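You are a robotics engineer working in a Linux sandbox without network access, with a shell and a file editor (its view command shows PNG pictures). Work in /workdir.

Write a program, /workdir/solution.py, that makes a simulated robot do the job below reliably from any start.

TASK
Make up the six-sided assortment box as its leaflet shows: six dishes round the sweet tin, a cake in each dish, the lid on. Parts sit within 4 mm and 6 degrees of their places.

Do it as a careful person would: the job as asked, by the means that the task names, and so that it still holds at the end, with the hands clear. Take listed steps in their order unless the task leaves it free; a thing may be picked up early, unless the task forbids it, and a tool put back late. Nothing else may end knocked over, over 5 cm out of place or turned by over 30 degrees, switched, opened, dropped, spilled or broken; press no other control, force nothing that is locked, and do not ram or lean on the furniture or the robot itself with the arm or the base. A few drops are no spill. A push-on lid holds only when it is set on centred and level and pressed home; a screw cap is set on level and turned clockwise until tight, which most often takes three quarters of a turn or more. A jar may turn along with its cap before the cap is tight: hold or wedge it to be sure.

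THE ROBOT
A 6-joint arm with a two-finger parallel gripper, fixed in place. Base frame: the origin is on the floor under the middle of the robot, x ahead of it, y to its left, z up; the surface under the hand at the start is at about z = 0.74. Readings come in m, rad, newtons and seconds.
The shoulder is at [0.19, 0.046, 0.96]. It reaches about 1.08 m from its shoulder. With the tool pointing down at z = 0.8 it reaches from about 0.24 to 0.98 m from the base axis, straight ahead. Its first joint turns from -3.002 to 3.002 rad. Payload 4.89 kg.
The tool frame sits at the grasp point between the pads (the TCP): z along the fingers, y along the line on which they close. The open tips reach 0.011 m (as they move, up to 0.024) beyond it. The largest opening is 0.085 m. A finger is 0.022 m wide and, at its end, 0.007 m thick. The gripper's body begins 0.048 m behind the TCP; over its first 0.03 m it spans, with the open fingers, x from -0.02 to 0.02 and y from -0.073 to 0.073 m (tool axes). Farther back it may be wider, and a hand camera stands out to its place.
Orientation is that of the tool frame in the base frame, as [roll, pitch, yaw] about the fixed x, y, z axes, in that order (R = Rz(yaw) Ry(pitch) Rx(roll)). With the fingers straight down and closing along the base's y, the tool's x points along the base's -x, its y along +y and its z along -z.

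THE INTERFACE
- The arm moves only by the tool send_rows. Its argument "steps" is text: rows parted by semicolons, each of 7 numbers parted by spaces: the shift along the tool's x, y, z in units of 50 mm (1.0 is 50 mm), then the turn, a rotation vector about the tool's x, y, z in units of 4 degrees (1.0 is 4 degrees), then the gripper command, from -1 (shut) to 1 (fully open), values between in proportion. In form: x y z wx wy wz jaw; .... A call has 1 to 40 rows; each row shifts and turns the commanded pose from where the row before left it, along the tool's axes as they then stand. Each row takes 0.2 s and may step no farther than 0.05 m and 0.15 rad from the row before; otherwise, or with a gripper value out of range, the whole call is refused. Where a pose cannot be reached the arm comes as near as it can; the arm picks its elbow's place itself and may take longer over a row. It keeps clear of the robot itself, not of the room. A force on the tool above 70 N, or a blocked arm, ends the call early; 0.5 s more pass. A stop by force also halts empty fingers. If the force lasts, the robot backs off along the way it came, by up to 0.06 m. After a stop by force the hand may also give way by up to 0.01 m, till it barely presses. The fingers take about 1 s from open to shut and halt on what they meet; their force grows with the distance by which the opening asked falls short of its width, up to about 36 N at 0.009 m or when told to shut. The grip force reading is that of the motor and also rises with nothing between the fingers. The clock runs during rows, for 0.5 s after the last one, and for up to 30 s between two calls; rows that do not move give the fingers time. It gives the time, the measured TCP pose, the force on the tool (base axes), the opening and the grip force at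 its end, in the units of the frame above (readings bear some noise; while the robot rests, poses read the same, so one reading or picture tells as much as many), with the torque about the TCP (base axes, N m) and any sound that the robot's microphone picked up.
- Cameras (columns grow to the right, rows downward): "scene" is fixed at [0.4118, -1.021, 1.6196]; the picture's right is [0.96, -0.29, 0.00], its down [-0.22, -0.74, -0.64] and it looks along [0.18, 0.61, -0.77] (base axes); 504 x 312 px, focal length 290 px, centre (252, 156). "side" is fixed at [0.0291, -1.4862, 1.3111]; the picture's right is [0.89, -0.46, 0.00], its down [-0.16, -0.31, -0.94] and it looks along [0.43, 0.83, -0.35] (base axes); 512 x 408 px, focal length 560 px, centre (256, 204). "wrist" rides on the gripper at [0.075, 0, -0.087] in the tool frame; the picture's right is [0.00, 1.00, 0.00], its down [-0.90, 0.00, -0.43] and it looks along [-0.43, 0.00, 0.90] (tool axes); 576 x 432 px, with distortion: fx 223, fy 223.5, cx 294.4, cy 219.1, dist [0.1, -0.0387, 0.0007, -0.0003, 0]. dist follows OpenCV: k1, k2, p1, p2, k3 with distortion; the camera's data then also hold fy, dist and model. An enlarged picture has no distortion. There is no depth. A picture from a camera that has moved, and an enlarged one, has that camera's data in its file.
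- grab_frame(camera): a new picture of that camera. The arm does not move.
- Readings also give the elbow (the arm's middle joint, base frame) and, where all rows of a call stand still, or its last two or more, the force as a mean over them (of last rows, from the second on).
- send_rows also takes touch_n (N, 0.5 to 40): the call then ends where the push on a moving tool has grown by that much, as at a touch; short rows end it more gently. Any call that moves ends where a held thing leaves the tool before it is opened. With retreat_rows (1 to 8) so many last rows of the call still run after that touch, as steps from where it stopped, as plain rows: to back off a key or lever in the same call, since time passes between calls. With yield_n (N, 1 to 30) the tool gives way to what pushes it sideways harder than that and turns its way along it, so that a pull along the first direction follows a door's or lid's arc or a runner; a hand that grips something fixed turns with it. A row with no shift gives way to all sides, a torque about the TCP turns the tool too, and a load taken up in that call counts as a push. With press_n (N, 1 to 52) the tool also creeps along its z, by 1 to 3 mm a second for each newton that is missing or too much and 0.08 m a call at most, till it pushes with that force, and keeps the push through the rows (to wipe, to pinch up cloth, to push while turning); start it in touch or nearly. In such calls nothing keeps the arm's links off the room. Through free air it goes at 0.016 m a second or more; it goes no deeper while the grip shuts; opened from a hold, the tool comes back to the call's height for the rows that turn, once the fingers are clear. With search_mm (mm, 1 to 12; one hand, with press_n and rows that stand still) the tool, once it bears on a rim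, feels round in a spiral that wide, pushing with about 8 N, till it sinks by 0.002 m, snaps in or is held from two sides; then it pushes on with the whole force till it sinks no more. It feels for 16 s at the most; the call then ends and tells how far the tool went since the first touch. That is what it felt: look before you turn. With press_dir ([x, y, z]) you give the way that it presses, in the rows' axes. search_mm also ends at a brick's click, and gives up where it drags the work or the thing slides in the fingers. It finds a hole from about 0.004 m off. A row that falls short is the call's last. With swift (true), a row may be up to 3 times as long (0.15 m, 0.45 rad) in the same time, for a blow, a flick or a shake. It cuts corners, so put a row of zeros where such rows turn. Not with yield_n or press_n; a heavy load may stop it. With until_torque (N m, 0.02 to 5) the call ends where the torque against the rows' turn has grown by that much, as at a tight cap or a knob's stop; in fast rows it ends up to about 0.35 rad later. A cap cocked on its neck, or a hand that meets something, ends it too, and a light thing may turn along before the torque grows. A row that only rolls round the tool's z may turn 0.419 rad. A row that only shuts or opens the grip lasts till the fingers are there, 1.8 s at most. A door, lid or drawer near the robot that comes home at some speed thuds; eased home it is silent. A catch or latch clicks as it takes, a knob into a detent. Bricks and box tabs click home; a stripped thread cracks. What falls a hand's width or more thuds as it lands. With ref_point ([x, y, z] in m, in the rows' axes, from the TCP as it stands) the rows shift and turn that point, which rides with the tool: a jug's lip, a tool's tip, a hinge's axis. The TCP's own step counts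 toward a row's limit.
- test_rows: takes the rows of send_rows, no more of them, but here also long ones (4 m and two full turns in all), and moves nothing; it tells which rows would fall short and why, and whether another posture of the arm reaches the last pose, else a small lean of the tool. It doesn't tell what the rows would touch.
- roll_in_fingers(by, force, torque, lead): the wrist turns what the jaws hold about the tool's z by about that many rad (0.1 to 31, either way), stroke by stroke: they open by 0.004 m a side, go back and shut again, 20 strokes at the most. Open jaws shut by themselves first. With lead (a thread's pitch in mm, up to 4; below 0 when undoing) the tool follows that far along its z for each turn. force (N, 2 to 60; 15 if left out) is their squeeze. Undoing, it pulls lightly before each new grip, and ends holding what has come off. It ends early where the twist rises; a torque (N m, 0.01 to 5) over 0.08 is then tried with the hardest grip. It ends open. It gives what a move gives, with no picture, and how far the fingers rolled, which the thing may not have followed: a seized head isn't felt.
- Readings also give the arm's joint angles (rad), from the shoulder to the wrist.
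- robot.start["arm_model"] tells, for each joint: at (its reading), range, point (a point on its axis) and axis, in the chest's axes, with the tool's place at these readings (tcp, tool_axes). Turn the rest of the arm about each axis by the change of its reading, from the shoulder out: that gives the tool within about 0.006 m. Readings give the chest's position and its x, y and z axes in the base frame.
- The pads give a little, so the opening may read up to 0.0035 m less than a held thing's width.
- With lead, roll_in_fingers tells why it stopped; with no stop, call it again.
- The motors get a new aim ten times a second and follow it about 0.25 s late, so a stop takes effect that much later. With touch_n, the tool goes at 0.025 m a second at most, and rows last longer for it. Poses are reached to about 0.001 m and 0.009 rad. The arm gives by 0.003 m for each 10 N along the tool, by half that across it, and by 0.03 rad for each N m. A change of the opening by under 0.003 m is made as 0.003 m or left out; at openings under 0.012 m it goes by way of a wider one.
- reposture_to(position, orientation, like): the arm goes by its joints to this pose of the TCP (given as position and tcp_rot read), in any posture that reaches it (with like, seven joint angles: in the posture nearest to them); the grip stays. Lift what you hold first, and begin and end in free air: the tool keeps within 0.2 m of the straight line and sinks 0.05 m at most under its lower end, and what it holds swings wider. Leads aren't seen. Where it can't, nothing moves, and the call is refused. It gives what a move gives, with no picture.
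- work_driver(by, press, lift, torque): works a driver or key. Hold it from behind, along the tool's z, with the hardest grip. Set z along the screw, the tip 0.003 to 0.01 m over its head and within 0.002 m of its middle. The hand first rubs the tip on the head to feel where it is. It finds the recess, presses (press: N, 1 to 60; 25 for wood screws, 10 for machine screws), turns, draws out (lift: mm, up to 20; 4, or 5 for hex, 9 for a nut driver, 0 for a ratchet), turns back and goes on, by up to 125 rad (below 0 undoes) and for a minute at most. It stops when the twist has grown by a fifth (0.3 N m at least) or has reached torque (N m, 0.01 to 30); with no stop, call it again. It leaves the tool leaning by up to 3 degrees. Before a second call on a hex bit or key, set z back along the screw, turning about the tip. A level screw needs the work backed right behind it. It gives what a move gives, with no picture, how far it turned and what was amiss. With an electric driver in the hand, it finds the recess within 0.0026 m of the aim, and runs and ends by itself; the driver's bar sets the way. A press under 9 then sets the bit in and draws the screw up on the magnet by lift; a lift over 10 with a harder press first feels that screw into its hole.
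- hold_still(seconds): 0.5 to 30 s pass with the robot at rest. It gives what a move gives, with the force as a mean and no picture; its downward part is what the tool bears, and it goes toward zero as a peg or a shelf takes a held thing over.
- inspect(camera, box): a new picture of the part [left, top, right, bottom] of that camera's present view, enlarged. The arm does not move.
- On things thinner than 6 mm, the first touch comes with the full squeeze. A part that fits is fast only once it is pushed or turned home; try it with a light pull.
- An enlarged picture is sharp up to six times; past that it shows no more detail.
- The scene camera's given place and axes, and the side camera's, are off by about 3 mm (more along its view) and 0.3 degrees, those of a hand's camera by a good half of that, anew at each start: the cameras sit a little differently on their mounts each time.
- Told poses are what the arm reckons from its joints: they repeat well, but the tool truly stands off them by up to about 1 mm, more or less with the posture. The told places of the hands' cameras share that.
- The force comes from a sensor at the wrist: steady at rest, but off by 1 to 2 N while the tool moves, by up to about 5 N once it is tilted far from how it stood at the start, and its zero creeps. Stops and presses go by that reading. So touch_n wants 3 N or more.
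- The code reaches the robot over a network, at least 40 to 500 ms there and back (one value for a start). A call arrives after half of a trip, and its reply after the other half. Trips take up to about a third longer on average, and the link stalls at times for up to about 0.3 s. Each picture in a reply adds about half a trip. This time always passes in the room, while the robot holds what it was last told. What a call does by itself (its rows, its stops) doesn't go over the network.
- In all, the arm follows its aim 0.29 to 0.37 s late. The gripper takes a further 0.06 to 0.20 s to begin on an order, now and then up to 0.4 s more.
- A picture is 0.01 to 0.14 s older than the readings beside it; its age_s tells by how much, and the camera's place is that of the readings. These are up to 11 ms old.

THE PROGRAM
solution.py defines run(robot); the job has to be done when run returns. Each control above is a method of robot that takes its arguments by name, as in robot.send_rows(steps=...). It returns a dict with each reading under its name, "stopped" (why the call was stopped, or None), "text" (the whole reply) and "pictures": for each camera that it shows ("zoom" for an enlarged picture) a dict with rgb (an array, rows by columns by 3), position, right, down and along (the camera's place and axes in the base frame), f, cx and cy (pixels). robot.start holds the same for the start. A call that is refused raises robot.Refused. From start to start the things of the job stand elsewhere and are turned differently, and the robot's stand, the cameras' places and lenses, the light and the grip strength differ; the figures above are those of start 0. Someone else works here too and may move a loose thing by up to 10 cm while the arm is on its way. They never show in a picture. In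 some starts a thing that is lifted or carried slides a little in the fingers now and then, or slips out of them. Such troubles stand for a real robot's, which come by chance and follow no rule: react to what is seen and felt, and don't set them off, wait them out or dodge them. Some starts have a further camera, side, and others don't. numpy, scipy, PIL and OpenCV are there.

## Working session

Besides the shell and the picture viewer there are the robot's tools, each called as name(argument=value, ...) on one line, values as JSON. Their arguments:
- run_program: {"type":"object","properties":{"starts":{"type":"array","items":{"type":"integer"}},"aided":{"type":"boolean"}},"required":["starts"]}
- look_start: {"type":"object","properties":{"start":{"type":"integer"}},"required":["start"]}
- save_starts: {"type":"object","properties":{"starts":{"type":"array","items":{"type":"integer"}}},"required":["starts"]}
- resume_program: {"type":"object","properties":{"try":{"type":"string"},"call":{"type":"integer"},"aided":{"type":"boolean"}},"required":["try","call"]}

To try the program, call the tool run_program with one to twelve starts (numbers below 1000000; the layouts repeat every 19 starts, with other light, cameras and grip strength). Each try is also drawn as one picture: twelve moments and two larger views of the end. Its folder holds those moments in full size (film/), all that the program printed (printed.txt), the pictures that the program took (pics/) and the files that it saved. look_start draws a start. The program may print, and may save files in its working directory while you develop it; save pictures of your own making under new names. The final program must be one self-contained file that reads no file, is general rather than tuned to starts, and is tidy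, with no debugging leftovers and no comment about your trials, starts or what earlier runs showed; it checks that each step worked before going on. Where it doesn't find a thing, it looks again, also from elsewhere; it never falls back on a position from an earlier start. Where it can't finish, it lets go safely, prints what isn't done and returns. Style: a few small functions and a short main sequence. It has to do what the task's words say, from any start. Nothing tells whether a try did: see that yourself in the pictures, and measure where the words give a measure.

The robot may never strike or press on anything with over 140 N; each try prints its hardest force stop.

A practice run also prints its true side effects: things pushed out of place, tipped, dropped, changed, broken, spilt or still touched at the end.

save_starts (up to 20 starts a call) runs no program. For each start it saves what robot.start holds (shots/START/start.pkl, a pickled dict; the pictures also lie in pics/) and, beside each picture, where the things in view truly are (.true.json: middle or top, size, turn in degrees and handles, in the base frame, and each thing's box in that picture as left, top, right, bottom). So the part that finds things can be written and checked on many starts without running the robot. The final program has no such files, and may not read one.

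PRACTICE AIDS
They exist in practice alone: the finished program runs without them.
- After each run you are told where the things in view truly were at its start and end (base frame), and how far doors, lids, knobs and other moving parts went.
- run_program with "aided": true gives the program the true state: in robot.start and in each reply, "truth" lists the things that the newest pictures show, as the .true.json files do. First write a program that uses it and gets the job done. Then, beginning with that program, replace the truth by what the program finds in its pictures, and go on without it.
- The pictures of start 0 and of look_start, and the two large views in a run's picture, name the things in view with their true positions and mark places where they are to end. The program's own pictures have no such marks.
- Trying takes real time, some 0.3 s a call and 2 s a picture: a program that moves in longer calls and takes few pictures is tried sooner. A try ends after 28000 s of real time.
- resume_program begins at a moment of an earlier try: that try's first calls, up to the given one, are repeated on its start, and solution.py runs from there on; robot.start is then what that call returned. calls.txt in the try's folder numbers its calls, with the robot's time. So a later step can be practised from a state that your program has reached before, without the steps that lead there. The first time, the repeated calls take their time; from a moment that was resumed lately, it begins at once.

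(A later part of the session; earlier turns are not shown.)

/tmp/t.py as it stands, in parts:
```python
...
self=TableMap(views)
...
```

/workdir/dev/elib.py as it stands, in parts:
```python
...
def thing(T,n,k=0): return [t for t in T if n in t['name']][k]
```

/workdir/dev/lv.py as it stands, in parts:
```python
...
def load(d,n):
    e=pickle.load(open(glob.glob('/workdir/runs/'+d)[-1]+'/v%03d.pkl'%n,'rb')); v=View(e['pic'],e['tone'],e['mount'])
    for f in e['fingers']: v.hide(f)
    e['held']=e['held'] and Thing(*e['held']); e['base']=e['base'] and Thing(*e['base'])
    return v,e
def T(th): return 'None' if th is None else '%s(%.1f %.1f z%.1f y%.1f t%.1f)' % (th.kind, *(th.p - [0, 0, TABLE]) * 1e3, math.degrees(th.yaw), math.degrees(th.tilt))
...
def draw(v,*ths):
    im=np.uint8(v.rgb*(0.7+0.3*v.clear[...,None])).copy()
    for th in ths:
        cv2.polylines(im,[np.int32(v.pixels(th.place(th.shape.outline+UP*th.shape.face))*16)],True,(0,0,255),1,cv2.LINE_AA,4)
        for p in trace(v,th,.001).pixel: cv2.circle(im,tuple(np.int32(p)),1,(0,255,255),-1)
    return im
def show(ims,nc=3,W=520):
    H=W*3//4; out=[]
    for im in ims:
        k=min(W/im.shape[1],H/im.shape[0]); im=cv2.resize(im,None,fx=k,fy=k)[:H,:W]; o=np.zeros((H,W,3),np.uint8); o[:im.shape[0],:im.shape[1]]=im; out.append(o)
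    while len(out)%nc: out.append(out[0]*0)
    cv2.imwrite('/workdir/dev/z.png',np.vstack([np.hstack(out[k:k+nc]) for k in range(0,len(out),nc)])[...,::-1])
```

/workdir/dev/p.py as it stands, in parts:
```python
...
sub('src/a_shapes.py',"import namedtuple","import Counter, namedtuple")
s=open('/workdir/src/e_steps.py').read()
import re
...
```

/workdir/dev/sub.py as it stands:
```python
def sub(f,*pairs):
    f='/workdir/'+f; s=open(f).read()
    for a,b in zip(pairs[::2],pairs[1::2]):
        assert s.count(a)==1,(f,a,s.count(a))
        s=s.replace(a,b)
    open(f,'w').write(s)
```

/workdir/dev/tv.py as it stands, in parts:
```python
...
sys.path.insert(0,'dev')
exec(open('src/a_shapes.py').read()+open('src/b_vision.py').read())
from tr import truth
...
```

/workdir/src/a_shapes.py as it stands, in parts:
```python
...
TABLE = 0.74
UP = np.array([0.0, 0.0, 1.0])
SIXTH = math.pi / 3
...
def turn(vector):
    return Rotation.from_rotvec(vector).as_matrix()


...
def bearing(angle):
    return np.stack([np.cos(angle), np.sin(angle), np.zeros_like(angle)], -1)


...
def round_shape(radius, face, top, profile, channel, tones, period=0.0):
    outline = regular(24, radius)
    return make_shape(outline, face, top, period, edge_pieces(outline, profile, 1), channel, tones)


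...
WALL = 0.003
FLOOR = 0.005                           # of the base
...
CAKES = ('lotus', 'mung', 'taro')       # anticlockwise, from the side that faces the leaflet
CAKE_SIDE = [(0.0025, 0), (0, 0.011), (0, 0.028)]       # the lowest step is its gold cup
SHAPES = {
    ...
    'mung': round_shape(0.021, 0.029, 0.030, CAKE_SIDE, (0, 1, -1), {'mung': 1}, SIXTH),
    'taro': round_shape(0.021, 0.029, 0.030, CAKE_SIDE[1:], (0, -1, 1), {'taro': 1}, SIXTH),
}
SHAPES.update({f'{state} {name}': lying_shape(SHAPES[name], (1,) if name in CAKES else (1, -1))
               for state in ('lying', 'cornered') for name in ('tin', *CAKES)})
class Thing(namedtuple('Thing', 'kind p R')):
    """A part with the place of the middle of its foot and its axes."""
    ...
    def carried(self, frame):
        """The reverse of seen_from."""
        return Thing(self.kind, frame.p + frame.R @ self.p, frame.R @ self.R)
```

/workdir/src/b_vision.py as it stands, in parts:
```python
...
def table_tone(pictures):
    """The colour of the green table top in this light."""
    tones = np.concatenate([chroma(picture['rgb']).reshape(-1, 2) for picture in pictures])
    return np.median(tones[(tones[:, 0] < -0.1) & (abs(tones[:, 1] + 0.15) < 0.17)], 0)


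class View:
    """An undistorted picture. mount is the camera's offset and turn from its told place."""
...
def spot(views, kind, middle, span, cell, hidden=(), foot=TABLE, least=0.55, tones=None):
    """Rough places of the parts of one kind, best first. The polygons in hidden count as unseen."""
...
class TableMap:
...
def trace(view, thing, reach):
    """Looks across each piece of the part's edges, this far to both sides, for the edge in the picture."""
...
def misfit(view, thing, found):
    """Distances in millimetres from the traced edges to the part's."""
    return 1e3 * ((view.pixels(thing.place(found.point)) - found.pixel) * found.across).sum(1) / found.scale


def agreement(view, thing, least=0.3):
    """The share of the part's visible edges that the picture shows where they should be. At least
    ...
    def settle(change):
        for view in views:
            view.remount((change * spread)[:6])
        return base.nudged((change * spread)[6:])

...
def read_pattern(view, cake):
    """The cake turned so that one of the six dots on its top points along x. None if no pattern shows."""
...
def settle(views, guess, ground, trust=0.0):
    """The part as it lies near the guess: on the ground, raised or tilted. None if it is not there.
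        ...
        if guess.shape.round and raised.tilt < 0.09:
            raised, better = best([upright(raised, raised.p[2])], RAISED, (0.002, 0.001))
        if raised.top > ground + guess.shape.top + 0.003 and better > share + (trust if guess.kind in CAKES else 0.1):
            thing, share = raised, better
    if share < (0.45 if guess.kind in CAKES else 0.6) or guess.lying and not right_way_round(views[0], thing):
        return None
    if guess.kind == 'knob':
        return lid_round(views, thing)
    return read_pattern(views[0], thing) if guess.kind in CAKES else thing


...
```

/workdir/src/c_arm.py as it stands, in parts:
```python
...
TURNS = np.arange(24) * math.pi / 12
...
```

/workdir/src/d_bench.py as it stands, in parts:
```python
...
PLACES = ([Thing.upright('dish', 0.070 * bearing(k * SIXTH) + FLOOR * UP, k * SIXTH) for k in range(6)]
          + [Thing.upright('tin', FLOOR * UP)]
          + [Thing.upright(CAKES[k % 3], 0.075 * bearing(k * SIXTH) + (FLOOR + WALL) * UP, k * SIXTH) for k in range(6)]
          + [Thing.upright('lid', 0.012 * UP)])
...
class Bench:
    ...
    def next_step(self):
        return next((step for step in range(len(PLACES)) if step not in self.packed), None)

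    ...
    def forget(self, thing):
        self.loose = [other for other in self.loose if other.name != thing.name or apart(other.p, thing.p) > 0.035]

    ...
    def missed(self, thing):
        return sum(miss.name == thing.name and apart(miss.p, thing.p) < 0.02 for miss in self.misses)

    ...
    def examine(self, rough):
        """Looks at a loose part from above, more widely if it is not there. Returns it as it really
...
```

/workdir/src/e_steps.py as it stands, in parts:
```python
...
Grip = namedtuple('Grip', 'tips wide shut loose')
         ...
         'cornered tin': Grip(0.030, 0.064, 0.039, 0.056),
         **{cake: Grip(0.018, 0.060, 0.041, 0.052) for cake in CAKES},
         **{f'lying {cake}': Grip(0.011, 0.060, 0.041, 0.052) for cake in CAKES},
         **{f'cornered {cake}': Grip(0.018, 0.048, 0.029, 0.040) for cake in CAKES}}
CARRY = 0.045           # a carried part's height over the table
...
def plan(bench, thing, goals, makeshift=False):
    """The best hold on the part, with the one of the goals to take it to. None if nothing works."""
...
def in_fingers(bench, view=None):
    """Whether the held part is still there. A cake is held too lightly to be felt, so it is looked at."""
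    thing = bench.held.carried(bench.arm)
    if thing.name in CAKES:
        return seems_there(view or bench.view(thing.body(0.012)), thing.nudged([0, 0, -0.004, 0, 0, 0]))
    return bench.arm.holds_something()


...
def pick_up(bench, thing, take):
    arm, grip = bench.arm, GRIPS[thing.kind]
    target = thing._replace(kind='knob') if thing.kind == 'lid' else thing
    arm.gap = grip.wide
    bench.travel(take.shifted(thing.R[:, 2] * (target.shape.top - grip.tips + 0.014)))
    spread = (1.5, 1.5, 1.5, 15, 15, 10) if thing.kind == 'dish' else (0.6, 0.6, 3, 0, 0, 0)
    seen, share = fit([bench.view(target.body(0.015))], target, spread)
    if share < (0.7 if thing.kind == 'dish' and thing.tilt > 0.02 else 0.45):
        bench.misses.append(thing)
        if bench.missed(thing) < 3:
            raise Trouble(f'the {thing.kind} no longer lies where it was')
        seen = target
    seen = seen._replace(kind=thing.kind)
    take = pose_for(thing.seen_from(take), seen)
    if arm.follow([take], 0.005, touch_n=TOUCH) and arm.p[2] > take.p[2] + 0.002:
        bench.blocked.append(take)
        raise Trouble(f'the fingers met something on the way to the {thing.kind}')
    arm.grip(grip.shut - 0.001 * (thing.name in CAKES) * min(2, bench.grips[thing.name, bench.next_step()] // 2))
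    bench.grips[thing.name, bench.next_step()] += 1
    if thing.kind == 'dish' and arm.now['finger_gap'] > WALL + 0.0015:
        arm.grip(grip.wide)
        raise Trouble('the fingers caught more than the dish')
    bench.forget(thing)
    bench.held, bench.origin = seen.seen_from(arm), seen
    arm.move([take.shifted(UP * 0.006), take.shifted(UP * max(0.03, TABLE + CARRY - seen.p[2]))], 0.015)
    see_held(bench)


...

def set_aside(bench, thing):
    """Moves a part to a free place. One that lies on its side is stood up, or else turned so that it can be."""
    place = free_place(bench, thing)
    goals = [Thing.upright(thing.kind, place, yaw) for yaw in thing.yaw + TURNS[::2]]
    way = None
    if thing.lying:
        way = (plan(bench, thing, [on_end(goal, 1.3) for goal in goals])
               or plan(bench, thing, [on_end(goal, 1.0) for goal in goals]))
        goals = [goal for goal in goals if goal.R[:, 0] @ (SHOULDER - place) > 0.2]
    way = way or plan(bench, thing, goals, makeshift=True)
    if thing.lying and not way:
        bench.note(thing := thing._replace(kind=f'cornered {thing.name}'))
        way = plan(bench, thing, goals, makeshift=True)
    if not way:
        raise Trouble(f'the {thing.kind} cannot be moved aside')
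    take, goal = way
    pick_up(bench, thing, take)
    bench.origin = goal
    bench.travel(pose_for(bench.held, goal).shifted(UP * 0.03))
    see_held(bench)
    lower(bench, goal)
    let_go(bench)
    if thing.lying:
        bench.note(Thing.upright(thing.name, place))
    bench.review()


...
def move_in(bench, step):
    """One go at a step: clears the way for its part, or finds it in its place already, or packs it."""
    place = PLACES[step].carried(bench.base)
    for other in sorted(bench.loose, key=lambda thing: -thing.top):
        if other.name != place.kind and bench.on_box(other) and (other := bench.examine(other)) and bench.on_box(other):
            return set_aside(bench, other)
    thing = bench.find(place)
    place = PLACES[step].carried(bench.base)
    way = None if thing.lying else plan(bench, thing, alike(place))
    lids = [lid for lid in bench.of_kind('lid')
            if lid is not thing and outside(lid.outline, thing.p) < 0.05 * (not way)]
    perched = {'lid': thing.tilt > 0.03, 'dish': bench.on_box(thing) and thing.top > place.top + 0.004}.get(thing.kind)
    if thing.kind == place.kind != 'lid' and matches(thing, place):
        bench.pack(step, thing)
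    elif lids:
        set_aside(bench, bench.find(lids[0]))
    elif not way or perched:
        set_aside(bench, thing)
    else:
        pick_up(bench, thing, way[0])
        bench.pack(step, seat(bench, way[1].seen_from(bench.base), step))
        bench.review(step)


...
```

```bash
cd /workdir && cat src/d_bench.py; cat dev/debug.py; ls; ls runs 2>/dev/null | tail -30
```

```text
# ---------------------------------------------------------------- looking round

# Where the parts belong, in the base's axes and in the leaflet's order.
PLACES = ([Thing.upright('dish', 0.070 * bearing(k * SIXTH) + FLOOR * UP, k * SIXTH) for k in range(6)]
          + [Thing.upright('tin', FLOOR * UP)]
          + [Thing.upright(CAKES[k % 3], 0.075 * bearing(k * SIXTH) + (FLOOR + WALL) * UP, k * SIXTH) for k in range(6)]
          + [Thing.upright('lid', 0.012 * UP)])
TIN, LID = 6, 13


def disc(middle, radius, top=0.0):
    return np.concatenate([middle + regular(8, radius) + UP * z for z in (0, top)])


def azimuth(p):
    return math.atan2(p[1] - SHOULDER[1], p[0] - SHOULDER[0])


def alike(thing):
    """All the ways round in which a part looks the same."""
    return [thing.turned(yaw) for yaw in np.arange(0, 6.28, thing.shape.period or math.pi / 6)]


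def matches(thing, other, shift=0.0025, turned=0.06):
    """Whether two parts lie alike."""
    yaw = abs(wrap(thing.yaw - other.yaw, thing.shape.period)) if thing.kind in ('dish', *CAKES) else 0
    return apart(thing.p, other.p) < shift and abs(thing.top - other.top) < 0.006 and yaw < turned


def seems_there(view, part):
    """Judges by colour alone. Something may lie on a dish, so it only has to cover the red base."""
    if part.kind == 'dish':
        return share_of(view, part, {'red': 1}) < 0.1
    return share_of(view, part, part.shape.tones) > 0.55


class Bench:
    """The arm, what is known about the things on the table, and the ways of finding out."""

    def __init__(self, robot):
        self.arm = Arm(robot)
        self.tone = table_tone([robot.start['pictures']['wrist']])
        self.mount = np.zeros(6)
        self.base = self.table = None
        self.loose = []         # parts that are not yet in their places
        self.packed = {}        # parts in their places, by step, in the base's axes
        self.held = None        # the part in the fingers, in the tool's axes
        self.origin = None      # where that part was taken from
        self.misses = []        # where a part seemed to be and was not
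        self.blocked = []       # poses that the hand could not get down to
        self.grips = Counter()  # how often a kind of part was gripped in a step

    def in_box(self, kind=None):
        return [part.carried(self.base) for part in self.packed.values() if kind in (None, part.kind)]

    def next_step(self):
        return next((step for step in range(len(PLACES)) if step not in self.packed), None)

    def of_kind(self, kind):
        return [thing for thing in self.loose if thing.name == kind]

    def forget(self, thing):
        self.loose = [other for other in self.loose if other.name != thing.name or apart(other.p, thing.p) > 0.035]

    def note(self, thing):
        self.forget(thing)
        self.loose.append(thing)

    def pack(self, step, thing):
        if step not in self.packed:
            self.forget(thing)
        self.packed[step] = thing.seen_from(self.base)

    def missed(self, thing):
        return sum(miss.name == thing.name and apart(miss.p, thing.p) < 0.02 for miss in self.misses)

    def on_box(self, thing):
        return max(beyond(self.base.outline, thing.outline), beyond(thing.outline, self.base.outline)) < -0.004

    def ground(self, kind, p):
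        """The height at which a part stands there."""
        within = outside(self.base.outline, p) < 0
        return TABLE + within * next(place.p[2] for place in PLACES if kind.endswith(place.kind))

    def obstacles(self, but=None):
        things = (self.base, *self.loose, *self.in_box())
        return Obstacles(self.table.tall, [thing for thing in things if thing is not but])

    def travel(self, goal):
        spheres = hand_spheres(self.arm.gap)
        if self.held:
            rim = np.concatenate([self.held.place(self.held.shape.edges.point[::2, 0] * [1, 1, 0]), self.held.body()])
            spheres = np.concatenate([spheres, np.c_[rim, np.zeros(len(rim))]])
        step = 0.03 if self.held else 0.042
        self.arm.move(route(self.arm.pose, goal, spheres, self.obstacles(), step), step + 0.005)

    def view(self, points=None):
        view = View(self.arm.picture(points), self.tone, self.mount)
        for finger in self.arm.fingers():
            view.hide(finger)
        return view

    def look_over(self, middle, radius, height):
        """Two views of a disc: from as nearly straight above as the arm can reach, and from beside that."""
        obstacles, spheres, options = self.obstacles(), hand_spheres(WIDE), []
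        for heading, lean, side in itertools.product(TURNS, (0, -0.15, -0.3, -0.45, 0.15), (-0.4, 0.4)):
            eye = middle + UP * height - bearing(heading) * max(0, radius - (0.32 - lean) * height)
            wanted = Pose(eye - Pose(eye, heading, lean).R @ CAMERA, heading, lean).unwound()
            first = wanted.within_reach()
            beside = first.shifted(first.R[:, 1] * side * height)
            second = beside.within_reach()
            if all(abs(pose.posture()[1]) < 2.95 and obstacles.clearance(pose, spheres) > 0.015
                   for pose in (first, second)):
                cost = (60 * apart(first.p, wanted.p) + 30 * apart(second.p, beside.p) + 3 * abs(lean)
                        + 0.3 * abs(first.heading - self.arm.pose.heading) + apart(second.p, SHOULDER))
                options.append((cost, len(options), first, second))
        if not options:
            raise Trouble('the camera cannot get over the place')
        self.arm.gap, views = WIDE, []
        for pose in min(options)[2:]:
            self.travel(pose)
            views.append(self.view(disc(middle, radius, 0.05)))
        return views

    def sweep(self, azimuths):
        """Wide views from high over the table."""
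        arm, views = self.arm, []
        arm.gap = WIDE
        high = arm.pose.shifted(UP * (1.12 - arm.pose.p[2]))
        arm.move([pose.within_reach() for pose in between(arm.pose, high, 0.04)])
        for angle in sorted(azimuths, reverse=azimuth(arm.p) > np.mean(azimuths)):
            arm.move([Pose(SHOULDER + 0.68 * bearing(angle) + 0.16 * UP, angle + math.pi / 2, -0.15).unwound()])
            views.append(self.view())
        return views

    def find_base(self):
        """Finds the base, and learns from it how the camera sits on the hand."""
        scene = self.arm.call('grab_frame', camera='scene')['pictures']['scene']
        seen = spot([View(scene, table_tone([scene]), np.zeros(6))], 'base', (0.5, 0), 0.7, 0.008, least=0.4)
        for azimuths in [[azimuth(base.p)] for base in seen[:1]] + [np.arange(-1.5, 1.6, 0.3)]:
            for base in spot(self.sweep(azimuths), 'base', (0.4, 0), 0.8, 0.004):
                views = []
                for turned, z in ((1.9, 0.97), (0, 0.97), (-1.9, 0.97), (-1.9, 0.87), (0, 0.87)):
                    pose = Pose(np.array([*base.p[:2], z]), azimuth(base.p) + turned)
                    self.arm.move([pose.unwound().within_reach()])
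                    views.append(self.view(disc(base.p, 0.155)))
                mount, base, error = fit_mount(views, base)
                if error < 0.6:
                    self.mount, self.base = mount, base
                    return
        raise Trouble('the base was not found')

    def refind_base(self):
        """Looks into the box from above, notes where its base stands and returns the views."""
        for radius, height in ((0.15, 0.30), (0.27, 0.42), (0.15, 0.30)):
            views = self.look_over(self.base.p, radius, height)
            base, share = fit(views, self.base, ON_TABLE)
            if share > 0.55 and radius < 0.2:
                self.base = base
                return views
            for base in spot(views, 'base', self.base.p, 0.3, 0.003, tones={**dict.fromkeys(TONES, 1), 'table': 0})[:1]:
                self.base = Thing.upright('base', base.p, self.base.yaw + wrap(base.yaw - self.base.yaw, SIXTH))
        raise Trouble('the base is not where it was')

    def review(self, newest=None):
        """Checks the places of the top layer in the box. What is not seen in its place counts as loose
        again, but for an older part whose place shows the right colour."""
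        views = self.refind_base()
        for step in [LID] if LID in self.packed else range(TIN, LID) if TIN in self.packed else range(TIN + 1):
            place, part = PLACES[step].carried(self.base), self.packed.get(step, PLACES[step]).carried(self.base)
            older, shows = step in self.packed and step != newest, seems_there(views[0], part)
            if step not in self.packed and not shows:
                continue
            guess = part._replace(kind='knob') if step == LID else part
            guesses = [guess] + [guess._replace(p=p) for p in guess.place(regular(6, 0.011))]
            seen = next(filter(None, (settle(views, guess, place.p[2], 0.1) for guess in guesses)), None)
            if seen and matches(seen, place, *(0.0032, 0.08) if older else ()):
                self.pack(step, seen)
            elif step in self.packed and (seen or not (older and shows)):
                del self.packed[step]
                self.note(seen or part)
        return views

    def survey(self, shift=0.0):
        """Maps the table afresh and lists the loose parts."""
        inside = self.review() if self.table else None
        views = self.sweep(azimuth(self.base.p) + shift + np.arange(-2.5, 3) * 0.28)
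        self.table = TableMap(views, self.table.tall if self.table else [])
        if not self.table.tall:
            self.table.find_tall(views, self.base)
        lids, self.loose = self.of_kind('lid'), []
        for kind in ('dish', 'tin', *CAKES, 'lid'):
            wanted = sum(place.kind == kind for step, place in enumerate(PLACES) if step not in self.packed)
            name, cell = {'lid': 'knob'}.get(kind, kind), 0.004 if kind == 'dish' else 0.003
            strays = self.locate(inside, kind, self.base.p, 0.15) if inside and wanted else []
            hidden = [thing.outline for thing in [self.base, *strays]]
            found = spot(views, name, self.table.outline.mean(0), 0.8, cell, hidden,
                         least={'knob': 0.15, 'tin': 0.25, 'dish': 0.5}.get(name, 0.4))
            found = [thing._replace(kind=kind) for thing in found
                     if outside(self.base.outline, thing.p) > 0 and self.table.open_at(thing.p)]
            found = sorted(strays + found, key=self.missed)
            if kind == 'lid':
                self.confirm_lid(found[:3 * wanted], lids)
            else:
                self.loose += found[:wanted]

    def confirm_lid(self, guesses, known):
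        """The clear lid, and a tin under it, show only from close by. One that has not moved needs no new look."""
        for lid in guesses:
            if known and apart(lid.p, known[0].p) < 0.015 and (self.in_box('tin') or self.of_kind('tin')):
                self.note(known[0])
            if self.of_kind('lid') or self.examine(lid):
                return

    def face_leaflet(self):
        """Counts the base's sides from the one that faces the leaflet, the tallest thing on the table."""
        if self.table.tall:
            leaflet = max(self.table.tall, key=lambda entry: entry[1])[0].mean(0)
            self.base = min(alike(self.base), key=lambda base: apart(leaflet, base.place([0.1, 0, 0])))

    def locate(self, views, kind, middle, span):
        """The loose parts of one kind that a pair of views shows round a place, exactly as they lie."""
        packed, foot = self.in_box(kind), self.ground(kind, middle)

        def spotted(name, cell, hidden=packed):
            return spot(views[:1], name, middle, span, cell, [part.outline for part in hidden], foot, 0.3)[:3]

        def settled(guesses):
            return [thing for guess in guesses if (thing := settle(views, guess, self.ground(kind, guess.p)))]

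        if kind == 'dish':
            guesses = spotted(kind, 0.002) + spot_rims(views[0].without_rims(packed), middle, span, foot + 0.01)[:6]
            things = [dish for dish in settled(guesses)
                      if agreement(views[0], dish, 0.9) > 0.8 - 0.1 * min(2, self.missed(dish))]
        else:
            things = distinct(views[0], settled(spotted('knob' if kind == 'lid' else kind, 0.001)), packed)
        if not things and f'lying {kind}' in SHAPES:
            guesses = spotted(f'lying {kind}', 0.002, [part for part in self.in_box() if part.shape.round])
            things = settled(best_turn(views, guess) for guess in guesses)
        return distinct(views[0], things, packed)

    def examine(self, rough):
        """Looks at a loose part from above, more widely if it is not there. Returns it as it really
        lies, or None. Of parts that lie on each other it takes the upper one."""
        radius, height = {'lid': (0.15, 0.30), 'dish': (0.09, 0.23)}.get(rough.kind, (0.05, 0.22))
        middle, wider = rough.p, 0.0
        for _ in range(3):
            views = self.look_over(middle, radius + wider, height + wider)
            found = self.locate(views, rough.name, middle, radius + wider + 0.02)
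            self.forget(rough)
            found.sort(key=lambda thing: 5 * (thing.top - self.ground(thing.kind, thing.p)) - apart(thing.p, middle))
            for thing in found:
                self.note(thing)
            if found and not wider and apart(found[-1].p, middle) < 0.03:
                if rough.kind == 'lid' and not self.in_box('tin'):
                    for tin in spot(views, 'tin', middle, 0.14, 0.002)[:1]:
                        self.note(tin)
                return found[-1]
            if wider and not found:
                break
            middle, wider = (found[-1].p, 0.0) if found else (middle, 0.11)
        self.misses.append(rough)
        return None

    def find(self, place):
        """The handiest loose part for a place, exactly as it lies."""
        def bother(thing):
            return (self.missed(thing), outside(self.base.outline, thing.p) > 0.04,
                    apart(thing.p, place.p) + 5 * max(0, apart(thing.p, SHOULDER) - 0.82))

        for shift in (None, 0.0, 0.14, -0.07):
            if shift is not None:
                self.survey(shift)
            known = self.of_kind(place.kind)
            thing = self.examine(min(known, key=bother)) if known else None
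            if thing:
                return thing
        raise Trouble(f'no {place.kind} was found')


# ================= DEBUG (dev only)
import os, sys, traceback, pickle, time
np.set_printoptions(precision=1, suppress=True, linewidth=200)
_LOG = open('log.txt', 'w'); _N = [0]; _Q = [None]; DROP = {} #DROP
TIP = {} #TIP
_B = [None]; _plan0 = plan
def _log(*a): print('%6.1f' % (_B[0].arm.now['t'] if _B[0] else 0), *a, file=_LOG, flush=True)
def _t(th): return 'None' if th is None else '%s(%.1f %.1f z%.1f y%.1f t%.1f)' % (th.kind, *(th.p - [0, 0, TABLE]) * 1e3, math.degrees(th.yaw), math.degrees(th.tilt))
def _p(p): return '[%.0f %.0f z%.1f h%.2f l%.2f r%.2f]' % (*(p.p - [0, 0, TABLE]) * 1e3, *p[1:])
_init = Bench.__init__
def _i(self, robot): _init(self, robot); _B[0] = self
Bench.__init__ = _i
_view = Bench.view
def _v(self, points=None):
    v = _view(self, points); _N[0] += 1; v.n = _N[0]; v.im = np.uint8(v.rgb).copy()
    pickle.dump(dict(pic=dict(rgb=np.uint8(v.rgb), position=v.told, right=v.told_axes[:, 0], down=v.told_axes[:, 1], along=v.told_axes[:, 2], f=v.f, cx=v.middle[0] + .5, cy=v.middle[1] + .5),
                     tone=self.tone, mount=self.mount, p=self.arm.p, R=self.arm.R, gap=self.arm.now['finger_gap'], fingers=self.arm.fingers(), held=self.held and tuple(self.held), base=self.base and tuple(self.base),
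                     packed={k: tuple(x) for k, x in self.packed.items()}, truth=self.arm.now.get('truth'), who=sys._getframe(1).f_code.co_name), open('v%03d.pkl' % v.n, 'wb'))
    return v
Bench.view = _v
_fit = fit
def fit(views, guess, spread, *a, **k):
    th, q = _fit(views, guess, spread, *a, **k); view = views[0]
    if _Q[0] is not None: _Q[0].append(q); return th, q
    d = th.seen_from(guess)
    _log('  fit#%d' % view.n, sys._getframe(1).f_code.co_name, _t(th), 'q%.2f' % q, 'd', d.p * 1e3, np.degrees(Rotation.from_matrix(d.R).as_rotvec()))
    cv2.polylines(view.im, [np.int32(view.pixels(th.place(th.shape.outline + UP * th.shape.face)).clip(-9999, 9999) * 16)], True, (0, 0, 255), 1, cv2.LINE_AA, 4)
    for p in trace(view, th, 0.001).pixel: cv2.circle(view.im, tuple(np.int32(p)), 1, (0, 255, 255), -1)
    cv2.imwrite('d%03d.jpg' % view.n, np.uint8(view.im * (0.7 + 0.3 * view.clear[..., None]))[..., ::-1])
    return th, q
_rp = read_pattern
def read_pattern(view, cake):
    th = _rp(view, cake); return th
_send = Arm.send
def _s(self, poses, **o):
    r = _send(self, poses, **o); g = poses[-1]
    _log('   send', len(poses), _p(g), 'gap %.0f/%.1f F%.1f' % (self.gap * 1e3, self.now['finger_gap'] * 1e3, self.now['finger_force']), 'err', (self.p - g.p) * 1e3, Rotation.from_matrix(self.R @ g.R.T).as_rotvec() * 1e3, 'f', np.array(self.now['ft_force']), o or '', 'STOP ' + r if r else '', self.now.get('sound') or self.now.get('sounds') or '')
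    if r or o.get('press_n') or 'sound' in self.now['text'] or 'hear' in self.now['text']: _log('   text', ' | '.join(l for l in self.now['text'].split('\n') if not l.startswith(('position', 'tcp_rot', 'joint', 'elbow', 'chest', 't:', 'finger'))))
    return r
Arm.send = _s
def _wrap(name, owner=None):
    f = getattr(owner, name) if owner else globals()[name]
    def show(x): return _t(x) if isinstance(x, Thing) else _p(x) if isinstance(x, Pose) else '(' + ', '.join(show(y) for y in x) + ')' if isinstance(x, tuple) else str(x) if isinstance(x, (int, float, str, bool, np.bool_)) or x is None else '.'
    def g(*a, **k):
        _log('>', name, *(show(x) for x in a[1:])); t0 = time.process_time()
        try: r = f(*a, **k)
        except Trouble as e: _log('!', name, e); raise
        if r is not None or name in ('plan', 'examine'): _log('<', name, show(r), 'cpu %.1f' % (time.process_time() - t0))
        if name == 'survey': _log('  loose', ' '.join(_t(x) for x in a[0].loose), 'tall', [(np.round(o.mean(0)[:2], 2).tolist(), h) for o, h in a[0].table.tall])
        return r
    setattr(owner, name, g) if owner else globals().__setitem__(name, g)
for _n in ('plan', 'pick_up', 'set_aside', 'seat', 'check', 'move_in', 'let_go', 'lower', 'roomiest', 'free_hand', 'put_down'):
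    if _n in globals(): _wrap(_n)
for _n in ('survey', 'examine', 'find_base', 'review'): _wrap(_n, Bench)
_settle = settle
def settle(views, guess, ground, *a):
    _Q[0] = []; view = views[0]
    th = _settle(views, guess, ground, *a); qs = _Q[0]; _Q[0] = None
    _log('  settle#%d' % view.n, sys._getframe(1).f_code.co_name, _t(guess), '->', _t(th), ' '.join('%.2f' % q for q in qs))
    if th:
        cv2.polylines(view.im, [np.int32(view.pixels(th.place(th.shape.outline + UP * th.shape.face)).clip(-9999, 9999) * 16)], True, (0, 0, 255), 1, cv2.LINE_AA, 4)
    cv2.imwrite('d%03d.jpg' % view.n, np.uint8(view.im * (0.7 + 0.3 * view.clear[..., None]))[..., ::-1])
    return th
# forced drops, to practise the recovery
_follow = Arm.follow; _dropped = {}
def _f(self, goals, step=0.047, **o):
    b = _B[0]; names = [sys._getframe(k).f_code.co_name for k in (1, 2, 3)]
    if DROP and b.held and names[1] == 'travel' and names[2] in ('seat', 'set_aside') and len(goals) > 6:
        key = (len(b.packed), b.held.kind); rng = np.random.default_rng(int(abs(self.p[0]) * 1e7))
        kind = 'cake' if b.held.kind in CAKES else b.held.kind
        if key not in _dropped and rng.random() < DROP.get(kind, 0):
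            _dropped[key] = 1
            k = int(len(goals) * (rng.uniform(0.6, 1) if rng.random() < 0.8 else rng.uniform(0.1, 0.6)))
            poses = [self.pose]
            for goal in goals: poses += between(poses[-1], goal, step)
            k = min(k + len(poses) - len(goals) - 1, 36); poses = (poses[1:] + poses[-1:] * 3)[:k + 2]; rows = []
            for i, pose in enumerate(poses):
                p, R = self.pose.p, self.pose.R; gap = self.gap + (0.028 if i >= k - 1 else 0)
                rows.append([*R.T @ (pose.p - p) / 0.05, *Rotation.from_matrix(R.T @ pose.R).as_rotvec(degrees=True) / 4, min(1, 2 * gap / WIDE - 1)])
                self.pose = pose
            self.take(self.robot.send_rows(steps='; '.join(' '.join(f'{v:.5f}' for v in row) for row in rows)), anew=True)
            _log('DROP', _t(b.held.carried(self)))
            return 'forced drop'
        _dropped.setdefault(key, 0)
    return _follow(self, goals, step, **o)
Arm.follow = _f
_pick = pick_up; _tipped = {}
def pick_up(bench, thing, take):
    step = bench.next_step(); rng = np.random.default_rng(int(abs(thing.p[0]) * 1e7))
    kind = 'cake' if thing.kind in CAKES else thing.kind
    if sys._getframe(1).f_code.co_name == 'move_in' and step not in _tipped and rng.random() < TIP.get(kind, 0):
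        _tipped[step] = 1; r, h = thing.shape.size, thing.shape.top
        inbox = rng.random() < TIP.get('box', 0); at = PLACES[step].carried(bench.base).p + UP * 0.012 if inbox else thing.p
        yaws = rng.uniform(0, 6.28, 8); angle = rng.uniform(0.4, 1.35) if inbox and TIP.get('lean') else 1.35
        if not inbox and rng.random() < TIP.get('wall', 0):
            sides = [bench.base.yaw + k * SIXTH for k in range(6) if math.cos(bench.base.yaw + k * SIXTH) < 0]
            spot_ = lambda n: bench.base.p + (0.119 + r) * bearing(n)
            n = max(sides, key=lambda n: min(apart(spot_(n), o.p) - o.shape.size for o in bench.loose if o is not thing) + rng.uniform(0, 0.02))
            at, yaws = spot_(n), rng.permutation([n + 1.57, n - 1.57])
        for yaw, up in itertools.product(yaws, (0.002, 0.012, 0.022)):
            goals = []
            for spin in TURNS:
                R = turn(UP * yaw) @ turn([0, angle, 0]) @ turn(UP * (spin + thing.yaw % (math.pi / 12) * 1))
                goals.append(Thing(thing.kind, at + UP * (up + r * math.sin(angle)) - R[:, 2] * [1, 1, 0] * h * 0.6, R))
            way = _plan0(bench, thing, goals)
            if way: break
        if way:
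            g = GRIPS[thing.kind]; GRIPS[thing.kind] = g._replace(shut=g.shut - 0.001 * (kind == 'cake'))
            try: _pick(bench, thing, way[0])
            finally: GRIPS[thing.kind] = g
            bench.travel(pose_for(bench.held, way[1]).shifted(UP * 0.03)); lower(bench, way[1]); let_go(bench)
            bench.note(Thing.upright(thing.kind, at)); _log('TIP', _t(way[1]), 'box' if inbox else ''); raise Trouble('tipped on purpose')
    _tipped.setdefault(step, 0)
    return _pick(bench, thing, take)
_run = run
def run(robot):
    try: _run(robot)
    except Exception: _log(traceback.format_exc()); raise
    finally:
        print('t', round(_B[0].arm.now['t']), 'views', _N[0], 'packed', len(_B[0].packed))
        if 'truth' in robot.start: _score(robot)
def _score(robot):
    tr = robot.grab_frame(camera='wrist')['truth']; tr = tr['things'] if isinstance(tr, dict) else tr
    base = [t for t in tr if t['name'].endswith('base')]
    if not base: return
    b = Thing.upright('base', [*base[0]['centre'][:2], TABLE], _B[0].base.yaw + wrap(math.radians(base[0]['yaw'] + 90) - _B[0].base.yaw, SIXTH)); out = []
    for place in PLACES:
        g = place.carried(b); c = [t for t in tr if place.kind in t['name']]
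        if not c: out.append(place.kind[0] + '?'); continue
        t = min(c, key=lambda t: apart(t['centre'], g.p))
        out.append('%s%.1f/%.0f' % (place.kind[0], apart(t['centre'], g.p) * 1e3, 0 if place.kind == 'tin' else abs(wrap(t['yaw'] - base[0]['yaw'], 60))))
    print('err', ' '.join(out))
build.sh
dev
pics
runs
shots
solution.py
src
start0
033_start22
033_start28
033_start29
033_start35
034_start23
034_start24
034_start25
034_start29
034_start30
034_start31
034_start32
034_start33
034_start34
034_start36
035_start38
035_start39
035_start40
035_start41
035_start42
035_start43
035_start44
035_start45
035_start46
035_start47
036_start23
036_start25
036_start29
036_start38
036_start43
036_start46
```

```bash
cd /workdir && cat runs/035_start43/printed.txt; ls runs/035_start43 runs/035_start43/film; ls runs/035_start43/pics | tail -60 | grep png | head -40; sed -n 430,470p runs/035_start43/calls.txt | cut -c1-150; cat dev/pm.py
```

```text
Part 6: the move was stopped: stopped in row 5: the held thing left the tool; the commanded pose is now the measured one.
Part 8: the move was stopped: stopped in row 9: the held thing left the tool; the commanded pose is now the measured one.
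Part 8: the move was stopped: stopped in row 5: the held thing left the tool; the commanded pose is now the measured one.
Part 9: the mung is not in the fingers.
Part 11: no lotus was found.
Part 11: no lotus was found.
Part 11: no lotus was found.
Part 11: no lotus was found.
Part 11: no lotus was found.
Part 11: no lotus was found.
Part 11: no lotus was found.
Part 11: no lotus was found.
Part 11: no lotus was found.
Part 11: no lotus was found.
Part 11: no lotus was found.
Part 11: no lotus was found.
Part 11: no lotus was found.
Part 11: no lotus was found.
Not done: the lotus could not be put in its place. Still to pack: lotus, mung, taro, lid
runs/035_start43:
calls.txt
film
film.png
pics
printed.txt
solution.py

runs/035_start43/film:
00_0s.png
01_47s.png
02_111s.png
03_256s.png
04_399s.png
05_617s.png
06_845s.png
07_1058s.png
08_1307s.png
09_1798s.png
10_2215s.png
11_2717s.png
934_zoom.png
936_zoom.png
938_zoom.png
941_zoom.png
943_zoom.png
945_zoom.png
947_zoom.png
949_zoom.png
951_zoom.png
954_zoom.png
956_zoom.png
958_zoom.png
960_zoom.png
963_zoom.png
965_zoom.png
967_zoom.png
969_zoom.png
971_zoom.png
973_zoom.png
976_zoom.png
978_zoom.png
981_zoom.png
983_zoom.png
985_zoom.png
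987_zoom.png
989_zoom.png
991_zoom.png
993_zoom.png
995_zoom.png
998_zoom.png
430 881.4 s send_rows
431 882.6 s send_rows
432 884.7 s send_rows
433 885.1 s inspect
434 889.2 s send_rows
435 889.6 s inspect
436 891.3 s send_rows
437 894.3 s send_rows
438 895.9 s send_rows
439 897.2 s send_rows
440 899.3 s send_rows
441 901.9 s send_rows
442 902.3 s inspect
443 904.8 s send_rows
444 905.2 s inspect
445 909.1 s send_rows
446 909.5 s inspect
447 912.0 s send_rows
448 912.4 s inspect
449 916.7 s send_rows
450 920.1 s send_rows
451 920.5 s inspect
452 923.0 s send_rows
453 923.4 s inspect
454 925.9 s send_rows
455 926.3 s inspect
456 928.8 s send_rows
457 929.2 s inspect
458 931.6 s send_rows
459 932.0 s inspect
460 934.5 s send_rows
461 934.9 s inspect
462 950.4 s send_rows
463 950.8 s inspect
464 953.2 s send_rows
465 953.6 s inspect
466 959.9 s send_rows
467 963.5 s send_rows
468 964.0 s inspect
469 966.5 s send_rows
470 966.8 s inspect
exec(open('/workdir/dev/lv.py').read())
import os
fs=sorted(glob.glob(f'/workdir/runs/{sys.argv[1]}/pics/*_zoom.png'),key=lambda f:int(os.path.basename(f).split('_')[0]))
calls=[l.split() for l in open(f'/workdir/runs/{sys.argv[1]}/calls.txt') if 'inspect' in l]
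ims=[]
for i in map(int,sys.argv[2].split(',')):
    im=cv2.imread(fs[i])[...,::-1].copy(); cv2.putText(im,f'{i} call {calls[i][0]} {calls[i][1]}s',(5,30),0,1,(255,255,0),2); ims.append(im); print(i,os.path.basename(fs[i]),end='; ')
show(ims,4,390)
```

```bash
cd /workdir && python - <<'E'
import cv2, numpy as np
ims=[cv2.imread(f'runs/035_start43/pics/{n}_zoom.png') for n in (442,444,446,448,451,453)]
print([i.shape for i in ims])
ims=[cv2.resize(i,(640,int(640*i.shape[0]/i.shape[1]))) for i in ims]
h=max(i.shape[0] for i in ims)
ims=[np.pad(i,((0,h-i.shape[0]),(0,0),(0,0))) for i in ims]
cv2.imwrite('dev/z.png',np.vstack([np.hstack(ims[:3]),np.hstack(ims[3:])]))
E
```

```text
[ WARN:0@0.018] global loadsave.cpp:275 findDecoder imread_('runs/035_start43/pics/444_zoom.png'): can't open/read file: check file path/integrity
[ WARN:0@0.035] global loadsave.cpp:275 findDecoder imread_('runs/035_start43/pics/451_zoom.png'): can't open/read file: check file path/integrity
[ WARN:0@0.035] global loadsave.cpp:275 findDecoder imread_('runs/035_start43/pics/453_zoom.png'): can't open/read file: check file path/integrity
Traceback (most recent call last):
  File "<stdin>", line 3, in <module>
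AttributeError: 'NoneType' object has no attribute 'shape'
```

View /workdir/dev/z.png

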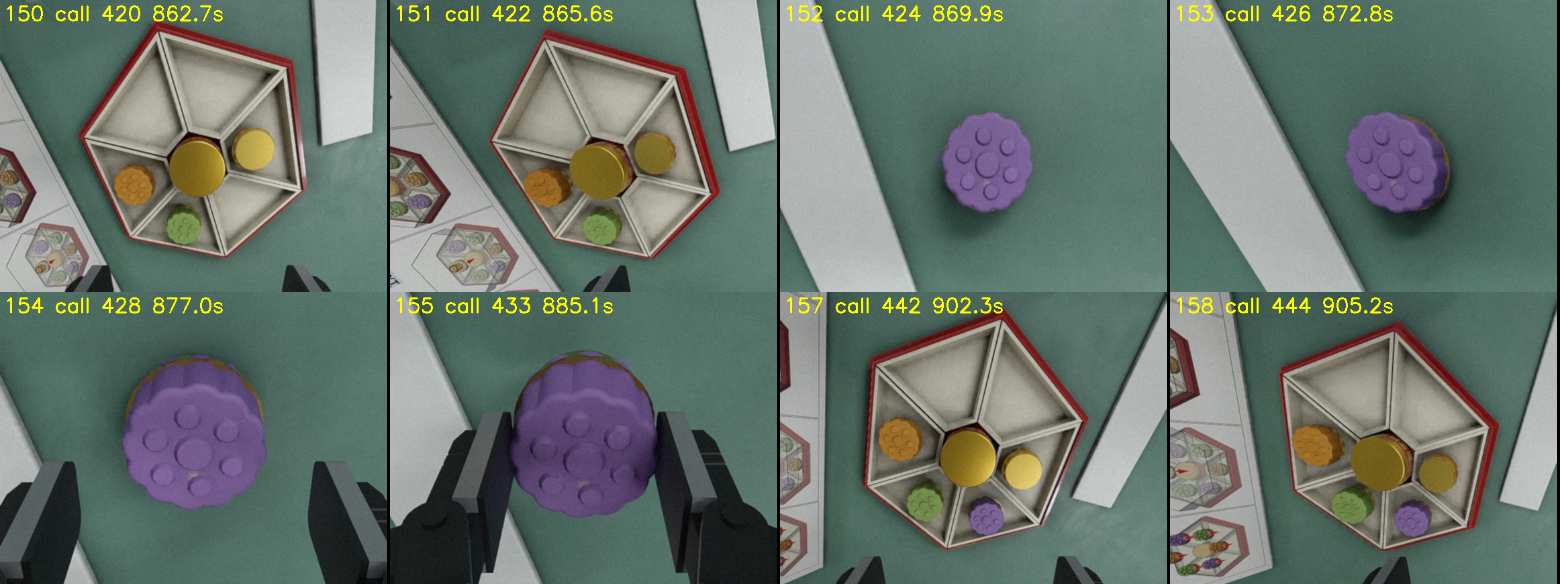

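```bash
cd /workdir && cat dev/sub.py dev/lv.py dev/l.sh build.sh; ls runs/035_start43/pics | grep -E '^4[0-9][0-9]_' | head -30; df -h . | tail -1
```

```text
def sub(f,*pairs):
    f='/workdir/'+f; s=open(f).read()
    for a,b in zip(pairs[::2],pairs[1::2]):
        assert s.count(a)==1,(f,a,s.count(a))
        s=s.replace(a,b)
    open(f,'w').write(s)
import sys,glob,pickle,time
exec(''.join(open(f).read() for f in sorted(glob.glob('/workdir/src/[a-z]_*.py'))))
np.set_printoptions(precision=1,suppress=True,linewidth=200)
def load(d,n):
    e=pickle.load(open(glob.glob('/workdir/runs/'+d)[-1]+'/v%03d.pkl'%n,'rb')); v=View(e['pic'],e['tone'],e['mount'])
    for f in e['fingers']: v.hide(f)
    e['held']=e['held'] and Thing(*e['held']); e['base']=e['base'] and Thing(*e['base'])
    return v,e
def T(th): return 'None' if th is None else '%s(%.1f %.1f z%.1f y%.1f t%.1f)' % (th.kind, *(th.p - [0, 0, TABLE]) * 1e3, math.degrees(th.yaw), math.degrees(th.tilt))
def D(th,g):
    d=th.seen_from(g); return str(d.p*1e3)+str(np.degrees(Rotation.from_matrix(d.R).as_rotvec()))
def draw(v,*ths):
    im=np.uint8(v.rgb*(0.7+0.3*v.clear[...,None])).copy()
    for th in ths:
        cv2.polylines(im,[np.int32(v.pixels(th.place(th.shape.outline+UP*th.shape.face))*16)],True,(0,0,255),1,cv2.LINE_AA,4)
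        for p in trace(v,th,.001).pixel: cv2.circle(im,tuple(np.int32(p)),1,(0,255,255),-1)
    return im
def show(ims,nc=3,W=520):
    H=W*3//4; out=[]
    for im in ims:
        k=min(W/im.shape[1],H/im.shape[0]); im=cv2.resize(im,None,fx=k,fy=k)[:H,:W]; o=np.zeros((H,W,3),np.uint8); o[:im.shape[0],:im.shape[1]]=im; out.append(o)
    while len(out)%nc: out.append(out[0]*0)
    cv2.imwrite('/workdir/dev/z.png',np.vstack([np.hstack(out[k:k+nc]) for k in range(0,len(out),nc)])[...,::-1])
#!/bin/bash
# l.sh run 'from' 'to' [all]   (first range only, at most N lines)
f=$(ls -d /workdir/runs/$1 | tail -1)/log.txt
awk -v a="$2" -v b="$3" '!on && $0~a {on=1; print; next} on {print} on && $0~b {exit}' $f | if [ -z "$4" ]; then grep -vE "^ *[0-9.]+ +(text|send [0-9]+ .*\] +$)|cpu 0.[01]$|> (lower|roomiest|let_go|check|plan)|locate.*None|best_turn|settled lying.*None|review (dish|lotus|mung|taro).*t0.0\) [01]" ; else grep -v " text "; fi | sed 's/  */ /g; s/the commanded pose is now the measured one//; s/{.touch_n.: 4.0}/T/' | cut -c1-${W:-170} | head -${N:-45}
#!/bin/bash
cd /workdir; cat src/[a-z]_*.py > solution.py
[ "$1" = final ] || cat dev/debug.py >> solution.py
python -m pyflakes solution.py 2>/dev/null | head; python -c "import ast;ast.parse(open('solution.py').read())"; wc -l solution.py
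400_zoom.json
400_zoom.png
402_zoom.json
402_zoom.png
404_zoom.json
404_zoom.png
406_zoom.json
406_zoom.png
408_zoom.json
408_zoom.png
411_zoom.json
411_zoom.png
416_zoom.json
416_zoom.png
418_zoom.json
418_zoom.png
425_zoom.json
425_zoom.png
427_zoom.json
427_zoom.png
429_zoom.json
429_zoom.png
431_zoom.json
431_zoom.png
434_zoom.json
434_zoom.png
439_zoom.json
439_zoom.png
442_zoom.json
442_zoom.png
/dev/vda        252G  4.8G   77G   6% /
```

```bash
cd /workdir && python - <<'E'
exec(open('dev/sub.py').read())
sub('src/a_shapes.py',
"""CAKE_SIDE = [""","""SOFT = (*CAKES, 'cup')                  # a cake that is upside down shows only its gold cup
CAKE_SIDE = [""",
"""# the lowest step is its gold cup""","""# the lowest step is the cup""",
"""(0, -1, 1), {'taro': 1}, SIXTH),
""","""(0, -1, 1), {'taro': 1}, SIXTH),
    'cup': round_shape(0.0205, 0.030, 0.030, [(0, 0.028), (0, 0.030)], (0, 1, -1), {'gold': 1}),
""")
sub('src/b_vision.py',
"""    return read_pattern(views[0], thing) if guess.kind in CAKES else thing""",
"""    if guess.kind == 'cup' and read_pattern(views[0], thing):
        return None
    return read_pattern(views[0], thing) if guess.kind in CAKES else thing""")
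sub('src/d_bench.py',
"""        return TABLE + within * next(place.p[2] for place in PLACES if kind.endswith(place.kind))""",
"""        return TABLE + within * next((place.p[2] for place in PLACES if kind.endswith(place.kind)), FLOOR + WALL)""",
"""        for kind in ('dish', 'tin', *CAKES, 'lid'):
            wanted = sum(place.kind == kind for step, place in enumerate(PLACES) if step not in self.packed)
""","""        for kind in ('dish', 'tin', *SOFT, 'lid'):
            wanted = self.lacking(CAKES if kind == 'cup' else [kind])
""",
"""    def on_box(self, thing):""","""    def lacking(self, kinds):
        \"\"\"How many parts of these kinds are neither packed nor known to lie somewhere.\"\"\"
        unpacked = sum(place.kind in kinds for step, place in enumerate(PLACES) if step not in self.packed)
        return max(0, unpacked - sum(thing.name in kinds and not self.missed(thing) for thing in self.loose))

    def on_box(self, thing):""")
sub('src/e_steps.py',
"""**{cake: Grip(0.018, 0.060, 0.041, 0.052) for cake in CAKES}""","""**{cake: Grip(0.018, 0.060, 0.040, 0.052) for cake in SOFT}""",
"""Grip(0.011, 0.060, 0.041, 0.052)""","""Grip(0.011, 0.060, 0.040, 0.052)""",
"""Grip(0.018, 0.048, 0.029, 0.040)""","""Grip(0.018, 0.048, 0.0285, 0.040)""",
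"""    if thing.name in CAKES:
        return seems""","""    if thing.name in SOFT:
        return seems""",
"""0.001 * (thing.name in CAKES) * min(2, bench.grips[thing.name, bench.next_step()] // 2))""",
"""0.001 * (thing.name in SOFT and bench.grips[thing.name, bench.next_step()] > 1))""",
'''def set_aside(bench, thing):
    """Moves a part to a free place. One that lies on its side is stood up, or else turned so that it can be."""
''','''def on_side(cup, place):
    """The ways of tipping a cake that is upside down far enough for it to drop on its side."""
    return [Thing(cup.kind, place + UP * cup.shape.size * math.sin(1.3), turn(1.3 * axis)) for axis in bearing(TURNS)]


def set_aside(bench, thing):
    """Moves a part to a free place. One that has fallen over gets a quarter turn back, if the hand has room."""
''',
"""    way = None
    if thing.lying:
""","""    way = None
    if thing.kind == 'cup':
        bench.forget(thing._replace(kind='lotus'))      # which is what it looks like from afar
        way = plan(bench, thing, on_side(thing, place))
    if thing.lying:
""",
"""    place = PLACES[step].carried(bench.base)
    for other in sorted(bench.loose, key=lambda thing: -thing.top):
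        if other.name != place.kind and bench.on_box(other) and (other := bench.examine(other)) and bench.on_box(other):
""","""    def amiss(part):
        return part.kind == 'cup' or part.name != place.kind and bench.on_box(part)

    place = PLACES[step].carried(bench.base)
    for other in sorted(bench.loose, key=lambda thing: -thing.top):
        if amiss(other) and (other := bench.examine(other)) and amiss(other):
""")
E
cat > dev/cup.py <<'E'
exec(open('/workdir/dev/lv.py').read())
import json
def pic(n):
    d=json.load(open(f'/workdir/runs/035_start43/pics/{n}_zoom.json')); d['rgb']=cv2.imread(f'/workdir/runs/035_start43/pics/{n}_zoom.png')[...,::-1].copy(); return d
print(pic(446).keys())
E
python dev/cup.py; ls runs/035_start43/pics | grep -E '^4[4-9][0-9]_.*png' | tr '\n' ' '; cat runs/035_start43/pics/446_zoom.json
```

```text
dict_keys(['position', 'right', 'down', 'along', 'f', 'cx', 'cy', 'age_s', 'rgb'])
442_zoom.png 443_zoom.png 446_zoom.png 448_zoom.png 450_zoom.png 452_zoom.png 454_zoom.png 460_zoom.png 462_zoom.png 469_zoom.png 471_zoom.png 473_zoom.png 475_zoom.png 477_zoom.png 482_zoom.png 484_zoom.png 492_zoom.png 494_zoom.png 496_zoom.png 498_zoom.png {"position": [0.7154, 0.0537, 1.0403], "right": [-0.7079, 0.7063, -0.0024], "down": [0.6363, 0.6393, 0.4317], "along": [0.3065, 0.3041, -0.902], "f": 371.0, "cx": 286.1, "cy": 344.5, "age_s": 0.019}
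```

```bash
cd /workdir && cat > dev/cup.py <<'E'
exec(open('/workdir/dev/lv.py').read())
import json
def pic(n):
    d=json.load(open(f'/workdir/runs/035_start43/pics/{n}_zoom.json')); d['rgb']=cv2.imread(f'/workdir/runs/035_start43/pics/{n}_zoom.png')[...,::-1].copy(); return d
ims=[]
for pair in ((425,427),(446,448),(450,452)):
    ps=[pic(n) for n in pair]; tone=table_tone([pic(446)])
    vs=[View(p,tone,np.zeros(6)) for p in ps]
    mid=vs[0].eye*[1,1,0]+UP*TABLE
    gs=spot(vs[:1],'cup',mid,0.15,0.001,[],TABLE+0.008,0.3)[:3]
    ths=[]
    for g in gs:
        th=settle(vs,g,TABLE+0.008); print(pair,T(g),T(th), th and [agreement(v,th) for v in vs], th and [np.median(misfit(v,th,trace(v,th,0.002))) for v in vs])
        if th: ths.append(th)
    ims+=[draw(v,*ths) for v in vs]
show(ims,3,600)
E
python dev/cup.py
```

```text
(425, 427) cup(750.7 103.6 z8.0 y0.0 t0.0) None None None
(425, 427) cup(760.7 87.6 z8.0 y0.0 t0.0) None None None
(425, 427) cup(769.7 104.6 z8.0 y0.0 t0.0) None None None
(446, 448) cup(750.4 103.7 z8.0 y0.0 t0.0) None None None
(446, 448) cup(758.4 86.7 z8.0 y0.0 t0.0) None None None
(446, 448) cup(769.4 102.7 z8.0 y0.0 t0.0) None None None
```

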